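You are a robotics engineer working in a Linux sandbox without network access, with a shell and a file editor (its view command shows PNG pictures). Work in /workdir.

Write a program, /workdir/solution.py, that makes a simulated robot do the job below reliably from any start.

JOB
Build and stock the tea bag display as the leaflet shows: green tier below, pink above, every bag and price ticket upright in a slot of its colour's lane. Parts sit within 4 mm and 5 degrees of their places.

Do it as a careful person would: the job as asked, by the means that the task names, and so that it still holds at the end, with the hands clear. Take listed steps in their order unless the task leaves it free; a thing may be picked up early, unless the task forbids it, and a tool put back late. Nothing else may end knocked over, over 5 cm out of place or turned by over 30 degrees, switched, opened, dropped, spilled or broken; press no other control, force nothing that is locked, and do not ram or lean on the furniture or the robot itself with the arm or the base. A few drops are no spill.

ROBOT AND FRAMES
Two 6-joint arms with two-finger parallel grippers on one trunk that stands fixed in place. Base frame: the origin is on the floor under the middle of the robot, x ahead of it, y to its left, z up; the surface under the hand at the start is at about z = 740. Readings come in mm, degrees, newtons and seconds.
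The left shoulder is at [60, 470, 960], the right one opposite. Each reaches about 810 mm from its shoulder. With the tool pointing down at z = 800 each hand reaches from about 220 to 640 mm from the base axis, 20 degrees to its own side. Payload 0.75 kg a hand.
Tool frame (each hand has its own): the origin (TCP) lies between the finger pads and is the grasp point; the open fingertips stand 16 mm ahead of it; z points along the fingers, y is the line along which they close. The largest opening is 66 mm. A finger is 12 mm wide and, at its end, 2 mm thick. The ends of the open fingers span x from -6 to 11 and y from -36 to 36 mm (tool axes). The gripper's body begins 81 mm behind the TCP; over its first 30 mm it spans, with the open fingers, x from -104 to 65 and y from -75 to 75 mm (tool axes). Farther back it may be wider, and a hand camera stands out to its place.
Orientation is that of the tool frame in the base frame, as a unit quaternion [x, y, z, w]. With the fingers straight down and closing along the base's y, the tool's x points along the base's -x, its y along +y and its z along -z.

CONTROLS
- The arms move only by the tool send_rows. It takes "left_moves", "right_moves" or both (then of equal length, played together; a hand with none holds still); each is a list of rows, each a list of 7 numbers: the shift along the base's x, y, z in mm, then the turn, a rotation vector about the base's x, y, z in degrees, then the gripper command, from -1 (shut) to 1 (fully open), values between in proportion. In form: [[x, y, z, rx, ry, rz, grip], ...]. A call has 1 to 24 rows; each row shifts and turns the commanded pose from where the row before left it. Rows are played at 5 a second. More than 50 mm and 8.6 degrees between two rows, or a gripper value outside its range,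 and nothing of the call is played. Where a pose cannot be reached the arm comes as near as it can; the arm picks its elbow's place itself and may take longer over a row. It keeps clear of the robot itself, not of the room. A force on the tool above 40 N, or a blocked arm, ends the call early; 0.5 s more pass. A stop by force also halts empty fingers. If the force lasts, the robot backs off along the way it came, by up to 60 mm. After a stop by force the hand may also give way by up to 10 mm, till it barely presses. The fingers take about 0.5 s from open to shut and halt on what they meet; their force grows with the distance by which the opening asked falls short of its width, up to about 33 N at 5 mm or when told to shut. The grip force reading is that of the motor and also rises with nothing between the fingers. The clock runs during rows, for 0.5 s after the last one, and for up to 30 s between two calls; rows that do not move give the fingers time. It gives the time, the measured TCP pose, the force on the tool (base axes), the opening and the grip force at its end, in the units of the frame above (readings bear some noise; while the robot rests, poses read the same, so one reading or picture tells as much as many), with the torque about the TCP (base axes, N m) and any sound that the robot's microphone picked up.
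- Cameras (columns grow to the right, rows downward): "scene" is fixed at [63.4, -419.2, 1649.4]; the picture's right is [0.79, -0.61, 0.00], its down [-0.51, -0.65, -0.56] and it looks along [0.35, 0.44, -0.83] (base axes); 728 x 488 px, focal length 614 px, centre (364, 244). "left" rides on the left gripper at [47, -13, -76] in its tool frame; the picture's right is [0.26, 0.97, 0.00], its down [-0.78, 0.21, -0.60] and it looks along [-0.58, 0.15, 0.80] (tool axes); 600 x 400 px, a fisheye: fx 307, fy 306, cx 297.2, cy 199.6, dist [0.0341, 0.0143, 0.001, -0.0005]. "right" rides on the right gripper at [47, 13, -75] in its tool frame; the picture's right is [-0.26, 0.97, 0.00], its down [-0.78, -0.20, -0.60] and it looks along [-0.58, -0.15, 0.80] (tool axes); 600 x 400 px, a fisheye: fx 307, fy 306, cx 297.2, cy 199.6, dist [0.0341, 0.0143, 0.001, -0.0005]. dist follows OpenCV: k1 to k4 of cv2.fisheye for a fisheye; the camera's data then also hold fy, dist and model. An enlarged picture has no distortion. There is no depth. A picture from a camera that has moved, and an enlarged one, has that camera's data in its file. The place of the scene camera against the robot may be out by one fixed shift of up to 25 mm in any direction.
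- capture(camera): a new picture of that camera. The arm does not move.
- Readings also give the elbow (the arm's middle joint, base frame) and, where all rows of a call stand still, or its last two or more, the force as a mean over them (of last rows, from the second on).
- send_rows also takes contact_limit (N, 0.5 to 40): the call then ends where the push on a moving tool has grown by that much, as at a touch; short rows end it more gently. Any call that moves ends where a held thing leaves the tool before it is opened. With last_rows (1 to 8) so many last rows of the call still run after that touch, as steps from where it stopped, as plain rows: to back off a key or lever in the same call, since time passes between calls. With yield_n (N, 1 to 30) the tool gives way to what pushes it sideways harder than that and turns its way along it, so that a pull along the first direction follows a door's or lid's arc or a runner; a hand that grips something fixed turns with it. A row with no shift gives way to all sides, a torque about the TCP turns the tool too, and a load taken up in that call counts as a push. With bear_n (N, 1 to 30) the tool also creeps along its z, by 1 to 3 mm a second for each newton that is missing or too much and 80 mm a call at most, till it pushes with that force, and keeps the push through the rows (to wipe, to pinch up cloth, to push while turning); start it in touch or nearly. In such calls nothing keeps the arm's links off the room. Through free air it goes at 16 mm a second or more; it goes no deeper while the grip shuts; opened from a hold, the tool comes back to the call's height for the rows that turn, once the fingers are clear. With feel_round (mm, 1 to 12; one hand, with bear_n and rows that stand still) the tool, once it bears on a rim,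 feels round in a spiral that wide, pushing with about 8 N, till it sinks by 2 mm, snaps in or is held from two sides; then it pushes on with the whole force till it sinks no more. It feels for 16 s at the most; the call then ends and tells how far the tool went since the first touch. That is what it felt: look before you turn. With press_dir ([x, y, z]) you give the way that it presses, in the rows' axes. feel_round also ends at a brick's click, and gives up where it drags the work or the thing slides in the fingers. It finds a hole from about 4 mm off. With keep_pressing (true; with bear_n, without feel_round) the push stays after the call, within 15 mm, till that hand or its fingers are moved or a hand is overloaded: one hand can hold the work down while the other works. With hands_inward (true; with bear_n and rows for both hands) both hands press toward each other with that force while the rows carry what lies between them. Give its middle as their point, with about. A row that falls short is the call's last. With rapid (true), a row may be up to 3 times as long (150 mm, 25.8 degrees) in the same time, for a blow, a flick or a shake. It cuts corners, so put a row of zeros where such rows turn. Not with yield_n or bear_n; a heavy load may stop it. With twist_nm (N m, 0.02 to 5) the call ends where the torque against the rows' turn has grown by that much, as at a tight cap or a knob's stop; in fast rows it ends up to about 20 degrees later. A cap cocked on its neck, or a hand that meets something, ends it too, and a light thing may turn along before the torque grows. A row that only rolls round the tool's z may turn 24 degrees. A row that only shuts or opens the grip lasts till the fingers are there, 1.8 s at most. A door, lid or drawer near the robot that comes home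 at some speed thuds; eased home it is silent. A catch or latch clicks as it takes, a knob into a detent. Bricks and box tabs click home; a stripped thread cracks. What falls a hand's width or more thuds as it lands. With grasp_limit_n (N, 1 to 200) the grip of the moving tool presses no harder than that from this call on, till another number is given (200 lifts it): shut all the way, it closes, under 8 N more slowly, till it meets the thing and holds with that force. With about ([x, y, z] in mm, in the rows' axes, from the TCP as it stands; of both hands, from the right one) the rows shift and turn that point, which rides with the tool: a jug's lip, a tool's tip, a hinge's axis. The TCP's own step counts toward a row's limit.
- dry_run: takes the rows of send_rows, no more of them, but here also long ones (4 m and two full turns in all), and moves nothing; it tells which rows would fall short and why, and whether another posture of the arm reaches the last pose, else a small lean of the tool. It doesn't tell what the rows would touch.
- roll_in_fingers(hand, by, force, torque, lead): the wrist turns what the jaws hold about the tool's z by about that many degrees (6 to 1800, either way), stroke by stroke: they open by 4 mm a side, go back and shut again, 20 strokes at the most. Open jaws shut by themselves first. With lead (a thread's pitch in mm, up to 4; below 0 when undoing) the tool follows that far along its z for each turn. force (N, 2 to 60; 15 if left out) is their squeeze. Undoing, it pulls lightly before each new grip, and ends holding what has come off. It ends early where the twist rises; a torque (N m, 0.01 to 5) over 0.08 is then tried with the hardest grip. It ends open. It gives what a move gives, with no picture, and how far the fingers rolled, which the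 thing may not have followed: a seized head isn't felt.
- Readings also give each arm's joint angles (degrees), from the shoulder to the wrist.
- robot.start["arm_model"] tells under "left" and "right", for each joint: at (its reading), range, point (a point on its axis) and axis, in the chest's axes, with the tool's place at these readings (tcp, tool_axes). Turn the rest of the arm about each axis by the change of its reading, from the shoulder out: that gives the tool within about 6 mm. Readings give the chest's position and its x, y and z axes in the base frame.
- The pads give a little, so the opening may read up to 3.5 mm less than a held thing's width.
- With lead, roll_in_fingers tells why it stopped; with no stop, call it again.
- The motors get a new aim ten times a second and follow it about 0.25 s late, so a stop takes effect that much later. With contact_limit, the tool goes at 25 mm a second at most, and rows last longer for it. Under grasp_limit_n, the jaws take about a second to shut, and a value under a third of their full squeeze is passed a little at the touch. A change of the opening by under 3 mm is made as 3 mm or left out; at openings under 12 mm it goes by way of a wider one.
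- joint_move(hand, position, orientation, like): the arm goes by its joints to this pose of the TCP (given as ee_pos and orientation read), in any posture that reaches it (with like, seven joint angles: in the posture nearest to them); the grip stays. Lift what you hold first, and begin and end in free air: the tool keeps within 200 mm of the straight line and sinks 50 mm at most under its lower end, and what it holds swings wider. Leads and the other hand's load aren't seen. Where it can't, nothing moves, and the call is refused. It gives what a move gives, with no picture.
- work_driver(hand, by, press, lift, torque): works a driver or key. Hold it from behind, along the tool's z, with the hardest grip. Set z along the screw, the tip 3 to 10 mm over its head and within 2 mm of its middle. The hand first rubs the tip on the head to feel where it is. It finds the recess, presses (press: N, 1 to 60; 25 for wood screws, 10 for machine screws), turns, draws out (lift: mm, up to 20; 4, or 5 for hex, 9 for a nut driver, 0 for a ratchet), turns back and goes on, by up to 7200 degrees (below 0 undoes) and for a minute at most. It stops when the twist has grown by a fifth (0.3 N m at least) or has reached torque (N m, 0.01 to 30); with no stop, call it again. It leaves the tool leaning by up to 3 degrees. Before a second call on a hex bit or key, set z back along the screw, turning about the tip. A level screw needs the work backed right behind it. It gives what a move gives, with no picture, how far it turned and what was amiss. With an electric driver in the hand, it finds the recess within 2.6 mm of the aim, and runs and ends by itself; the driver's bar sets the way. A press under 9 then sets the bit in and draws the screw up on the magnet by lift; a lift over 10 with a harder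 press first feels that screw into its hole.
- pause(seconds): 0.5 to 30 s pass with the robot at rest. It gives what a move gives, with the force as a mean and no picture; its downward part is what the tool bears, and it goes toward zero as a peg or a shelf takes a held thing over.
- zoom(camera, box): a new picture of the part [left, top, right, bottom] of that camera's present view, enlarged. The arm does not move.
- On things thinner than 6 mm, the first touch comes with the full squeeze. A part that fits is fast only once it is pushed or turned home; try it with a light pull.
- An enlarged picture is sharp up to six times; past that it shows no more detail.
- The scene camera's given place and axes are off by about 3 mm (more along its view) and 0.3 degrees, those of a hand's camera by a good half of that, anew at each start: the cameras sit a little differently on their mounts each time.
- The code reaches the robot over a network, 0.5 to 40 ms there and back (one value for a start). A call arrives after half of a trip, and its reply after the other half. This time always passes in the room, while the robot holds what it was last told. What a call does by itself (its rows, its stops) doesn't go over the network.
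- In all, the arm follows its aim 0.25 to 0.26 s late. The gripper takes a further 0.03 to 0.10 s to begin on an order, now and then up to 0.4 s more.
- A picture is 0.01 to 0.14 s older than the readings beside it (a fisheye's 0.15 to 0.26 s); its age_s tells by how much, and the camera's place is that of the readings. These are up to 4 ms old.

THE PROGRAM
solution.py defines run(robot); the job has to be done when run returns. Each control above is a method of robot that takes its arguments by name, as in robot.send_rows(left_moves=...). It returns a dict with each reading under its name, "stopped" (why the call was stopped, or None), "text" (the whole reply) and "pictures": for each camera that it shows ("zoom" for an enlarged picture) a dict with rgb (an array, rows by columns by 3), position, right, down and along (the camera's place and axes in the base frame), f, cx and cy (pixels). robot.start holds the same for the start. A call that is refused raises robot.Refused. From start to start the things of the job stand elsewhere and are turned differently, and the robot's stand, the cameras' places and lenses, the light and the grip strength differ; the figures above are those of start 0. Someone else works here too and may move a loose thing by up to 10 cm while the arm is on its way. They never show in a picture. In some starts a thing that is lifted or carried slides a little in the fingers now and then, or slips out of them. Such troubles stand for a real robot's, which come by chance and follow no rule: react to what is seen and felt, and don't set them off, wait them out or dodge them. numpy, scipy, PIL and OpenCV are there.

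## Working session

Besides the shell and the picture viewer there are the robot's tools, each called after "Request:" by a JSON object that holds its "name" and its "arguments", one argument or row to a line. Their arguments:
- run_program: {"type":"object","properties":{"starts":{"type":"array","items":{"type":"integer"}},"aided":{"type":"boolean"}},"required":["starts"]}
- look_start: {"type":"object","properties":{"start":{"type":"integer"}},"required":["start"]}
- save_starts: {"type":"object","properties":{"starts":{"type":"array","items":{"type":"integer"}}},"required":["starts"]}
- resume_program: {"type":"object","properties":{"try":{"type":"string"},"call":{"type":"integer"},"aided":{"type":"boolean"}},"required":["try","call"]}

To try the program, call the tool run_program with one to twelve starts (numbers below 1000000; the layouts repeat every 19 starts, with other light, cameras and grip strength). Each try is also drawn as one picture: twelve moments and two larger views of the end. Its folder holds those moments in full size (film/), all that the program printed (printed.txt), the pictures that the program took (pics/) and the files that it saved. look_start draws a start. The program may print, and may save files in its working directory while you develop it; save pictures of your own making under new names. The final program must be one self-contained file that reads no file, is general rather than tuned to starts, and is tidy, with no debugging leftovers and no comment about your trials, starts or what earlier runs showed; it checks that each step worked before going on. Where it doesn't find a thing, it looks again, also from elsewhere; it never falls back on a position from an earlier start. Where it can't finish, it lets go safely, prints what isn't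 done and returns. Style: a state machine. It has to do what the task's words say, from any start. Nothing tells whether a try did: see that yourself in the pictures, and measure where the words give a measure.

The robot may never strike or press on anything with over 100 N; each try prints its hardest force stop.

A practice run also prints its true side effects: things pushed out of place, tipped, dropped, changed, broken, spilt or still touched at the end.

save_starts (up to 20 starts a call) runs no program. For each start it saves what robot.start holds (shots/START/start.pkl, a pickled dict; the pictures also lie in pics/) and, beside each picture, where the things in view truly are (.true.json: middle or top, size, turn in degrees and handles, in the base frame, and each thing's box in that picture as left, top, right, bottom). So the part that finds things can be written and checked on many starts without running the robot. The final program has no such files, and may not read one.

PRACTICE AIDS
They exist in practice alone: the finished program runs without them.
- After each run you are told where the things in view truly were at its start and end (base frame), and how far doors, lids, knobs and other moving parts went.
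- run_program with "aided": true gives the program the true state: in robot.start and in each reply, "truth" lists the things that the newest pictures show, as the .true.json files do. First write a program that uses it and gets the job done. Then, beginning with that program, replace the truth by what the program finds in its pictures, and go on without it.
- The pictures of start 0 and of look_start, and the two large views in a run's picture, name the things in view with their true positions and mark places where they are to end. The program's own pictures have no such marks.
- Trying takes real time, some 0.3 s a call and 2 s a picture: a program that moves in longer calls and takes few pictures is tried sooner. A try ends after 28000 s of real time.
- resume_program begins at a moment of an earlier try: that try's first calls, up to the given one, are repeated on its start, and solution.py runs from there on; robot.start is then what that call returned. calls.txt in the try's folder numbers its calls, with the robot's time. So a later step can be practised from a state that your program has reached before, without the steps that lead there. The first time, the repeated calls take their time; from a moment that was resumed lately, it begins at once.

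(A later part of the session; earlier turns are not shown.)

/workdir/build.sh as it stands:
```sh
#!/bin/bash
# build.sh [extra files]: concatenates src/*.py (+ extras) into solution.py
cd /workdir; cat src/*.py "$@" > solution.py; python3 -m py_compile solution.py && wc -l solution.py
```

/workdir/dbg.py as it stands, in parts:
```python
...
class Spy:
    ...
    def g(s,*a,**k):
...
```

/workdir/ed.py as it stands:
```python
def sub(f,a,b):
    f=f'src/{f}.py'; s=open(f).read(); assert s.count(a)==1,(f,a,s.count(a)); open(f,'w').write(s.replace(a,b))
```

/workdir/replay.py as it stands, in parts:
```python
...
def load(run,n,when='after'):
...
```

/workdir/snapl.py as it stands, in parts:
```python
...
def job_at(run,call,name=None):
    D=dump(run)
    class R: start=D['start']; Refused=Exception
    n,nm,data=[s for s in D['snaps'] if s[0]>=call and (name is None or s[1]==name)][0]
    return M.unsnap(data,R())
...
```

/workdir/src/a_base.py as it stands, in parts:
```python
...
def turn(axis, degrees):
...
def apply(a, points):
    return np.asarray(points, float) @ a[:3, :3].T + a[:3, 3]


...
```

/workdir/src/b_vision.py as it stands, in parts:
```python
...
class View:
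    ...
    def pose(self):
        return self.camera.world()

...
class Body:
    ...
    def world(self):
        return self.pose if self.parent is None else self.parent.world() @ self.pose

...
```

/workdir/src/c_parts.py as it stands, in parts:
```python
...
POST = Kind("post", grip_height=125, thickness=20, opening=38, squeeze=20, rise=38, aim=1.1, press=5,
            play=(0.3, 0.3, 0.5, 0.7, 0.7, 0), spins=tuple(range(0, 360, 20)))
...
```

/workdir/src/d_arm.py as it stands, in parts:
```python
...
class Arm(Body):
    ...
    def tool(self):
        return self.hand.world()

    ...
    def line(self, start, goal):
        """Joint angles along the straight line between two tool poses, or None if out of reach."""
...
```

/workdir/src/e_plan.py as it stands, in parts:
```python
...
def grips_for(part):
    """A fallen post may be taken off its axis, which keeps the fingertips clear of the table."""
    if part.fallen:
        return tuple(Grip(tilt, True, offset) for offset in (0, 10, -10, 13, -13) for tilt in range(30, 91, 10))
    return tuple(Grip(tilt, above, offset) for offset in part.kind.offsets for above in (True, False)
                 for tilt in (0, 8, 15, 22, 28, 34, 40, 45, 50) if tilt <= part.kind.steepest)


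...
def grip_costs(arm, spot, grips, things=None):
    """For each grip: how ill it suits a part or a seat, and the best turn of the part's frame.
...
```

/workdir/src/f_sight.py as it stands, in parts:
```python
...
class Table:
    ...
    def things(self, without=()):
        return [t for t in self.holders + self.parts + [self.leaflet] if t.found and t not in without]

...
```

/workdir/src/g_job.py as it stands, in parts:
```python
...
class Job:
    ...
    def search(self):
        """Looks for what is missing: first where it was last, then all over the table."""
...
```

```bash
cd /workdir && grep -n -B12 -A8 'cannot reach' runs/039_start10/log.txt | cut -c1-210 | head -60; echo ====; grep -E '^(TASK|!|DROP)|fallen\? True|swivel|unjam' runs/039_start11/log.txt | tail -n +9 | cut -c1-170 | head -30
```

```text
85-   opening 29.7 33.0
86-  check_grip c92
87-   look 21 c93 0.3s hand [-0.  -0.1  0.1  0.  -0.   0. ] all [211 250] part [211 250] inhand [-0.  -0.2  2.4 -0.   0.1  0.1] sd [0.2 0.3 0.3] 
88-  lift c93
89-   move c94 r by [ 0. -0. 32.] off [-1.6 -1.8 -6.9 -0.6  0.3  0.2] f [ 1.7  1.5 -4.8] o 29.7 
90-   look 22 c95 0.3s hand [ 0.  -0.   0.   0.1  0.  -0.1] all [199 251] part [199 251] inhand [-0.  -0.3  2.3  0.2  0.2 -0.1] sd [0.2 0.4 0.4] 
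91-  carry c95
92-   move c98 r by [144.6   9.6 -50.5] off [ 0.4 -2.2 -2.9 -0.2  0.5 -0.2] f [-13.2  -9.5   1. ] o 29.7 
93-  align c98
94-   look 23 c99 0.4s hand [-0.2  0.   0.1 -0.  -0.   0.1] all [240 335] part [193 225] inhand [-0.2 -0.1  1.7  0.1 -0.4 -0. ] sd [0.2 0.3 0.4] BAD green tier[ 44 105]
95-  insert c99
96-   move c100 r by [ -0.    2.  -12.1] off [-1.2 -0.8  0.7 -0.3  0.1  0.2] f [-13.   -8.9   2.2] o 29.7 
97:!Trouble('the right arm cannot reach')
98-  recover c100
99-   move c102 r by [-0. -0. 35.] off [-1.5 -1.3 -4.1 -0.5  0.3  0.1] f [-1.3 -1.6 -6.3] o 29.7 
100-  carry c102
101-   move c104 r by [  2.6   1.8 -16.2] off [-1.3  0.2 -1.8 -0.1 -0.   0.3] f [-14.5  -8.6   0.8] o 29.7 
102-  align c104
103-   look 24 c105 0.4s hand [ 0.   0.1  0.   0.  -0.1  0.1] all [236 362] part [188 228] inhand [-0.2 -0.1  1.7  0.1 -0.5 -0. ] sd [0.2 0.3 0.3] BAD green tier[ 47 129]
104-  insert c105
105-   move c106 r by [  1.3  -0.3 -12. ] off [ 0.2  0.9  1.  -0.  -0.3  0.4] f [-14.9  -9.6   2.1] o 29.7 
106:!Trouble('the right arm cannot reach')
107-  recover c106
108-   move c108 r by [ 0.  0. 35.] off [ 0.7  0.1  0.   0.1 -0.3  0.1] f [ 3.4  2.6 -5. ] o 29.7 
109-  turn_back c108
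110-  carry c108
111-   move c111 r by [-145.2   -6.8   17.8] off [-0.2 -0.6 -0.1  0.2 -0.1  0.1] f [ 7.5  6.6 -5.4] o 29.7 
112-  align c111
113-   look 25 c112 0.3s hand [ 0.  0.  0.  0.  0. -0.] all [192 251] part [192 251] inhand [-0.1 -0.2  2.1  0.3 -0.1  0.1] sd [0.2 0.4 0.4] 
114-   move c113 r by [  0.1   0.7 -10.3] off [-1.8  0.6 -1.2  0.1  0.2 -0. ] f [0.7 1.3 0.6] o 29.7 
====
TASK right post from [ 536.9 -365.9  748. ] to [407.1 157.9 762. ] Grip(tilt=45, camera_above=True, offset=0) cost 8.5 t=399.3
DROP at row 6
!Trouble('the post has left the fingers')
TASK right post from [ 536.8 -366.1  748. ] to [407.1 158.  762. ] Grip(tilt=45, camera_above=True, offset=0) cost 8.6 t=441.3
TASK right post from [ 541.1 -318.3  748. ] to [ 406.8 -132.2  762. ] Grip(tilt=15, camera_above=True, offset=0) cost 2.3 t=493.0
DROP at row 8
!Trouble('the post has left the fingers')
   fallen? True [ 386.6 -345.5  750.9  518.2 -336.9  779.7] 1.0s
TASK right post from [ 489.2 -362.3  747.9] to [ 406.8 -132.4  762. ] Grip(tilt=15, camera_above=True, offset=0) cost 2.4 t=548.6
!Trouble('the post is not where it was')
   fallen? True [ 490.9 -361.5  747.2  486.3 -380.2  880.9] 0.9s
TASK right post from [ 493.6 -314.4  748. ] to [ 407.2 -132.5  762. ] Grip(tilt=15, camera_above=True, offset=0) cost 2.0 t=590.7
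DROP at row 8
!Trouble('the post has left the fingers')
TASK right post from [ 493.7 -314.7  748. ] to [ 407.3 -133.5  762. ] Grip(tilt=15, camera_above=True, offset=0) cost 2.0 t=634.6
TASK right post from [ 491.4 -360.6  747.3] to [ 307.1 -132.7  762. ] Grip(tilt=30, camera_above=True, offset=0) cost 1.8 t=678.5
DROP at row 4
!Trouble('the post has left the fingers')
   fallen? True [ 491.6 -363.9  747.1  481.  -345.6  880.4] 1.2s
TASK right post from [ 491.6 -363.9  747.1] to [ 307.4 -132.9  762. ] Grip(tilt=30, camera_above=True, offset=0) cost 1.9 t=741.0
TASK left post from [ 386.1 -345.2  747.1] to [308.2 157.6 762. ] Grip(tilt=30, camera_above=True, offset=0) cost inf t=789.6
!Trouble('the post or its place is out of reach')
TASK left post from [ 386.1 -345.2  747.1] to [308.2 157.6 762. ] Grip(tilt=30, camera_above=True, offset=0) cost inf t=798.0
!Trouble('the post or its place is out of reach')
TASK left post from [ 386.1 -345.2  747.1] to [308.2 157.6 762. ] Grip(tilt=30, camera_above=True, offset=0) cost inf t=804.9
!Trouble('the post or its place is out of reach')
TASK left post from [ 386.1 -345.2  747.1] to [308.2 157.6 762. ] Grip(tilt=30, camera_above=True, offset=0) cost inf t=811.7
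!Trouble('the post or its place is out of reach')
TASK left post from [ 386.1 -345.2  747.1] to [308.2 157.6 762. ] Grip(tilt=30, camera_above=True, offset=0) cost inf t=816.3
!Trouble('the post or its place is out of reach')
```

```bash
cd /workdir && grep -E '^(TASK|!|DROP)' runs/039_start10/log.txt | head -9 | cut -c1-170; grep -l 'cannot reach' runs/0[23]*/printed.txt | tr '\n' ' '; echo; cat runs/0[23]*/printed.txt | grep -E '^Setback' | grep -vE 'post' | sed 's/: stopped in row.*//' | sort | uniq -c | sort -rn | head -30
```

```text
TASK left pink tier from [421.3 -47.2 740. ] to [421.3 -29.2 780. ] Grip(tilt=22, camera_above=True, offset=0) cost 3.2 t=58.8
TASK right green tier from [581.5 -40.8 740. ] to [421.3 -29.2 740. ] Grip(tilt=28, camera_above=False, offset=-72) cost 25.1 t=93.0
TASK right pink tier from [421.8 -29.7 780. ] to [565.3 -23.2 740. ] Grip(tilt=40, camera_above=True, offset=-11) cost 9.9 t=157.4
!Trouble('the right arm cannot reach')
!Trouble('the right arm cannot reach')
TASK right pink tier from [421.  -28.3 780. ] to [565.3 -23.2 740. ] Grip(tilt=45, camera_above=True, offset=-11) cost 14.0 t=221.9
TASK left blue tea bag from [519.5 195.7 746. ] to [ 446.7 -111.7  762.5] Grip(tilt=45, camera_above=True, offset=0) cost 8.9 t=250.2
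TASK right red tea bag from [ 372.3 -311.2  746. ] to [445.2  54.2 762.5] Grip(tilt=28, camera_above=True, offset=0) cost 4.7 t=297.1
TASK right yellow tea bag from [ 465.  -307.6  746. ] to [446.5 -28.5 762.5] Grip(tilt=15, camera_above=True, offset=0) cost 3.6 t=346.4
runs/022_start89/printed.txt runs/023_start105/printed.txt runs/028_start124/printed.txt runs/031_start143/printed.txt runs/034_start165/printed.txt runs/035_start165/printed.txt runs/038_start174/printed.txt runs/039_start10/printed.txt 
     15 Setback: something holds up the right arm
     14 Setback: the pink tier or its place is out of reach
     14 Setback: the fingers missed the red price ticket
     12 Setback: the left arm cannot reach
     12 Setback: the blue price ticket does not go in
     10 Setback: the pink tier is not where it was
     10 Setback: the left arm was stopped
      8 Setback: the green tier is not where it was
      7 Setback: the right arm was stopped
      7 Setback: the right arm cannot reach
      5 Setback: the yellow price ticket does not go in
      4 Setback: something holds up the left arm
      3 Setback: the ticket stand is not where it was
      1 Setback: the red price ticket does not go in
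      1 Setback: the fingers missed the pink tier
      1 Setback: the blue tea bag does not go in
```

```bash
cd /workdir && for r in 022_start89 023_start105 028_start124 031_start143 034_start165 035_start165; do echo "== $r"; python3 - $r <<'E'
import sys,re
task=state=''
for l in open(f'runs/{sys.argv[1]}/log.txt'):
    if l.startswith('TASK'): task=l.strip()[:150]
    elif re.match(r'  \w',l): state=l.strip()
    elif 'cannot reach' in l: print(state,'|',task)
E
done | uniq | head -30; grep -l 'Setback' runs/036*/printed.txt | xargs grep -H Setback
```

```text
== 022_start89
grasp c67 | TASK left green tier from [551.7   0.4 740. ] to [378.3  -0.8 740. ] Grip(tilt=45, camera_above=True, offset=0) cost 12.1 t=113.5
== 023_start105
insert c100 | TASK right pink tier from [424.9 -32.  780. ] to [568.5 -22.6 740. ] Grip(tilt=45, camera_above=True, offset=-11) cost 12.0 t=158.6
insert c107 | TASK right pink tier from [424.9 -32.  780. ] to [568.5 -22.6 740. ] Grip(tilt=45, camera_above=True, offset=-11) cost 12.0 t=158.6
== 028_start124
insert c119 | TASK right pink tier from [422.9 -36.1 780. ] to [566.5 -26.4 740. ] Grip(tilt=40, camera_above=True, offset=-11) cost 9.9 t=197.2
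insert c125 | TASK right pink tier from [422.9 -36.1 780. ] to [566.5 -26.4 740. ] Grip(tilt=40, camera_above=True, offset=-11) cost 9.9 t=197.2
align c682 | TASK left yellow price ticket from [595.8 342.7 745.9] to [364.3 -35.6 907.3] Grip(tilt=22, camera_above=True, offset=0) cost 6.7 t=1093.0
carry c684 | TASK left yellow price ticket from [595.8 342.7 745.9] to [364.3 -35.6 907.3] Grip(tilt=22, camera_above=True, offset=0) cost 6.7 t=1093.0
carry c686 | TASK left yellow price ticket from [595.8 342.7 745.9] to [364.3 -35.6 907.3] Grip(tilt=22, camera_above=True, offset=0) cost 6.7 t=1093.0
carry c688 | TASK left yellow price ticket from [595.8 342.7 745.9] to [364.3 -35.6 907.3] Grip(tilt=22, camera_above=True, offset=0) cost 6.7 t=1093.0
carry c690 | TASK left yellow price ticket from [595.8 342.7 745.9] to [364.3 -35.6 907.3] Grip(tilt=22, camera_above=True, offset=0) cost 6.7 t=1093.0
carry c692 | TASK left yellow price ticket from [595.8 342.7 745.9] to [364.3 -35.6 907.3] Grip(tilt=22, camera_above=True, offset=0) cost 6.7 t=1093.0
carry c694 | TASK left yellow price ticket from [595.8 342.7 745.9] to [364.3 -35.6 907.3] Grip(tilt=22, camera_above=True, offset=0) cost 6.7 t=1093.0
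carry c696 | TASK left yellow price ticket from [595.8 342.7 745.9] to [364.3 -35.6 907.3] Grip(tilt=22, camera_above=True, offset=0) cost 6.7 t=1093.0
== 031_start143
align c124 | TASK left blue tea bag from [517.8 198.9 746. ] to [ 442.6 -117.3  762.5] Grip(tilt=45, camera_above=True, offset=0) cost 9.9 t=197.0
== 034_start165
grasp c68 | TASK left green tier from [551.4   0.5 740. ] to [377.2  -0.9 740. ] Grip(tilt=45, camera_above=True, offset=0) cost 12.3 t=113.9
== 035_start165
carry c559 | TASK left blue price ticket from [526.1 355.1 745.9] to [320.8 -81.8 907.1] Grip(tilt=22, camera_above=True, offset=0) cost 6.0 t=1063.6
runs/036_start174/printed.txt:Setback: the right arm was stopped: stopped in row 11 (right hand): the held thing left the tool; the commanded pose is now the measured one
runs/036_start174/printed.txt:Setback: the right arm was stopped: stopped in row 8 (right hand): the held thing left the tool; the commanded pose is now the measured one
```

```bash
cd /workdir && cat snapl.py; cat > t_oor.py <<'E'
from snapl import *
import re
for run in sys.argv[1:]:
    L=open(f'runs/{run}/log.txt').read().split('\n')
    i=next(k for k,l in enumerate(L) if 'cost inf' in l); c=int(re.search(r'c(\d+)',L[i+1]).group(1))
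    job=job_at(run,c); job=job[0] if isinstance(job,tuple) else job
    p=job.task.part; t=job.table; print(run,apply(p.world(),[(0,0,0),(0,0,135)]).ravel().round())
    gs=grips_for(p)
    for arm in job.arms:
        free,_=grip_costs(arm,p,gs); care,_=grip_costs(arm,p,gs,t.things([p]))
        print(arm.side,'reach',[(g.tilt,g.offset) for g,x in zip(gs,free) if np.isfinite(x) and g.offset in(0,-13)],'clear',[(g.tilt,g.offset) for g,x in zip(gs,care) if np.isfinite(x)])
        for seat in [s for h in t.holders for s in h.seats if s.kind is POST and s.part is None]:
            x,_=grip_costs(arm,seat,gs,t.things([p]))
            print('   ',seat.world()[:2,3].round(),sorted({g.tilt for g,v in zip(gs,x) if np.isfinite(v) and g.offset==-13}))
E
./py t_oor.py 039_start11 039_start10 039_start7 2>&1 | cut -c1-260
```

```text
"""loads a job snapshot of a run with the CURRENT sources"""
import sys,pickle,types,os,glob
import numpy as np
def module():
    code=''.join(open(f).read() for f in sorted(glob.glob('/workdir/src/*.py')))+open('/workdir/dbg.py').read()
    os.chdir('/tmp'); m=types.ModuleType('<run_path>'); sys.modules['<run_path>']=m; exec(code,m.__dict__); os.chdir('/workdir'); return m
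M=module()
_D={}
def dump(run):
    if run not in _D: _D.clear(); _D[run]=pickle.load(open(f'/workdir/runs/{run}/dump.pkl','rb'))
    return _D[run]
def job_at(run,call,name=None):
    D=dump(run)
    class R: start=D['start']; Refused=Exception
    n,nm,data=[s for s in D['snaps'] if s[0]>=call and (name is None or s[1]==name)][0]
    return M.unsnap(data,R())
globals().update({k:v for k,v in M.__dict__.items() if not k.startswith('__') and k not in('run','module','dump')})
039_start11 [ 386. -345.  747.  517. -336.  778.]
left reach [] clear []
    [308. 158.] [30, 40, 50, 60, 70, 80, 90]
    [ 490. -363.] []
    [ 494. -315.] []
    [ 537. -367.] []
    [ 542. -319.] []
right reach [(40, 0), (50, 0), (60, 0), (70, 0), (80, 0), (90, 0), (40, -13), (50, -13), (60, -13), (70, -13), (80, -13), (90, -13)] clear []
    [308. 158.] [30, 40, 50, 60, 70]
    [ 490. -363.] [30, 40, 50, 60, 70, 80, 90]
    [ 494. -315.] [30, 40, 50, 60, 70, 80, 90]
    [ 537. -367.] [30, 40, 50, 60, 70, 80, 90]
    [ 542. -319.] [30, 40, 50, 60, 70, 80, 90]
039_start10 [ 585. -395.  748.  576. -270.  798.]
left reach [] clear []
    [469. 117.] [30, 40, 50, 60, 70, 80]
    [ 524. -459.] []
    [ 543. -415.] []
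    [ 568. -478.] []
    [ 587. -434.] []
right reach [(30, 0), (40, 0), (50, 0), (60, 0), (70, 0), (80, 0), (90, 0), (30, -13), (40, -13), (50, -13), (60, -13), (70, -13), (80, -13), (90, -13)] clear []
    [469. 117.] [40, 50]
    [ 524. -459.] [30, 40, 50, 60, 70, 80, 90]
    [ 543. -415.] [30, 40, 50, 60, 70, 80, 90]
    [ 568. -478.] [30, 40, 50, 60, 70, 80, 90]
    [ 587. -434.] [30, 40, 50, 60, 70, 80, 90]
039_start7 [ 672. -198.  747.  723. -323.  748.]
left reach [] clear []
    [404. 219.] [30, 40, 50, 60, 70, 80]
    [ 474. -331.] []
    [ 472. -283.] []
    [ 522. -328.] []
    [ 520. -280.] []
right reach [(60, 0), (70, 0), (80, 0), (90, 0), (60, -13), (70, -13), (80, -13), (90, -13)] clear []
    [404. 219.] []
    [ 474. -331.] [30, 40, 50, 60, 70, 80, 90]
    [ 472. -283.] [30, 40, 50, 60, 70, 80, 90]
    [ 522. -328.] [30, 40, 50, 60, 70, 80, 90]
    [ 520. -280.] [30, 40, 50, 60, 70, 80, 90]
```

```bash
cd /workdir && python3 - <<'E'
from ed import sub
sub('e_plan','''    kind, picked = spot.kind, isinstance(spot, Thing)
    ends = [np.eye(4)] + ([pose(spot.hull.middle * 2, turn("x", 180))] if picked and spot.fallen else [])
''','''    kind, picked = spot.kind, isinstance(spot, Thing)
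    ends, least_room = [np.eye(4)], kind.room
    if picked and spot.fallen:
        ends, least_room = ends + [pose(spot.hull.middle * 2, turn("x", 180))], 0.0
''')
sub('e_plan','''cost + 16 / (room + 1 - kind.room) if room > kind.room else np.inf''','''cost + 16 / (room + 1 - least_room) if room > least_room else np.inf''')
sub('d_arm','''    def line(self, start, goal):
''','''    def line(self, start, goal, least_slack=0.6):
''')
sub('d_arm','''for q in path[1:]) < 0.6 or''','''for q in path[1:]) < least_slack or''')
sub('d_arm','''        path = self.line(self.tool(), goal)
        if path is None:
            raise''','''        path = self.line(self.tool(), goal, least_slack=0)
        if path is None:
            raise''')
E
./py t_oor.py 039_start11 039_start10 039_start7 2>&1 | grep -E '^(right|039)' | sed 's/reach.*clear/clear/' | cut -c1-200; python3 - <<'E'
import pickle
st=pickle.load(open('/workdir/shots/0/start.pkl','rb')); print(st['arm_model']['right']['range'])
E
```

```text
039_start11 [ 386. -345.  747.  517. -336.  778.]
right clear [(80, -13)]
039_start10 [ 585. -395.  748.  576. -270.  798.]
right clear []
039_start7 [ 672. -198.  747.  723. -323.  748.]
right clear []
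[[-175.0, 175.0], [-104.0, 70.0], [0.0, 0.0], [2.0, 178.0], [-175.0, 175.0], [-105.0, 126.0], [-175.0, 175.0]]
```

```bash
cd /workdir && ./build.sh && awk 'length>120{print FILENAME": "FNR}' solution.py; (./py mock.py 0 1 2 3 4 5 6 7 8 9 > a.txt 2>&1 &) ; python3 mock.py 10 11 12 13 14 15 16 17 18 > b.txt 2>&1; sleep 45; cat a.txt b.txt | cut -c1-140; diff <(cat old/src_clean_a/*.py) solution.py | head -230 | cut -c1-150 | grep -vE '^(---|[0-9])' | head -10; md5sum solution.py
```

```text
2104 solution.py
0 24 53s calls 426 rows 3687 [365.  30.] 
1 22 46s calls 394 rows 3461 [352. -22.] 
2 22 43s calls 384 rows 3372 [362.   1.] 
3 23 41s calls 412 rows 3590 [409. -26.] Ly:15L13(20)
4 23 46s calls 406 rows 3516 [376. -25.] 
5 24 44s calls 421 rows 3677 [380.  37.] 
6 22 45s calls 395 rows 3472 [360. -24.] 
7 24 52s calls 428 rows 3736 [353.  76.] 
8 22 43s calls 391 rows 3443 [362.  -1.] 
9 24 49s calls 431 rows 3761 [367.  37.] Lr:40L5(12)
10 24 43s calls 424 rows 3663 [424. -35.] Rg:28vo-72(26) Ly*:0L13(22) Lr:8L4(11)
11 22 48s calls 386 rows 3339 [360.  13.] 
12 23 45s calls 411 rows 3532 [370. -44.] 
13 22 42s calls 384 rows 3317 [374.   0.] 
14 24 48s calls 425 rows 3709 [413.  23.] 
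15 25 45s calls 442 rows 3838 [360. -98.] Lb*:22(3) Lb*:15(6)
16 22 45s calls 392 rows 3434 [372.   0.] 
17 26 56s calls 458 rows 3995 [349.  97.] Rr*:22(3)
18 22 47s calls 395 rows 3456 [357. -15.] 
> import copy
>     def remainder(self, bodies):
>         """A lasting copy of the view, blacked out where these bodies are white or hide what is behind them."""
>         pixels = np.mgrid[1:self.size[1]:3, 1:self.size[0]:3][::-1]
>         met = cast(bodies, self.pose()[:3, 3], self.rays(pixels.reshape(2, -1).T))[1].reshape(pixels.shape[1:])
>         known = cv2.resize(((met == WHITE) | (met > BLACK)).astype(np.float32), tuple(self.size)) > 0
>         rest = copy.copy(self)
>         rest.camera = Body("camera", None, self.pose())
>         rest.share = np.where(known[..., None], np.arange(BLACK + 1) == BLACK, self.share)
>         return rest
b944e476c40723a94218b2f8bc0d9d43  solution.py
```

```bash
cd /workdir && cp solution.py old/solution_clean_b.py && rm -rf old/src_clean_b && cp -r src old/src_clean_b
```

```text
(no output)
```

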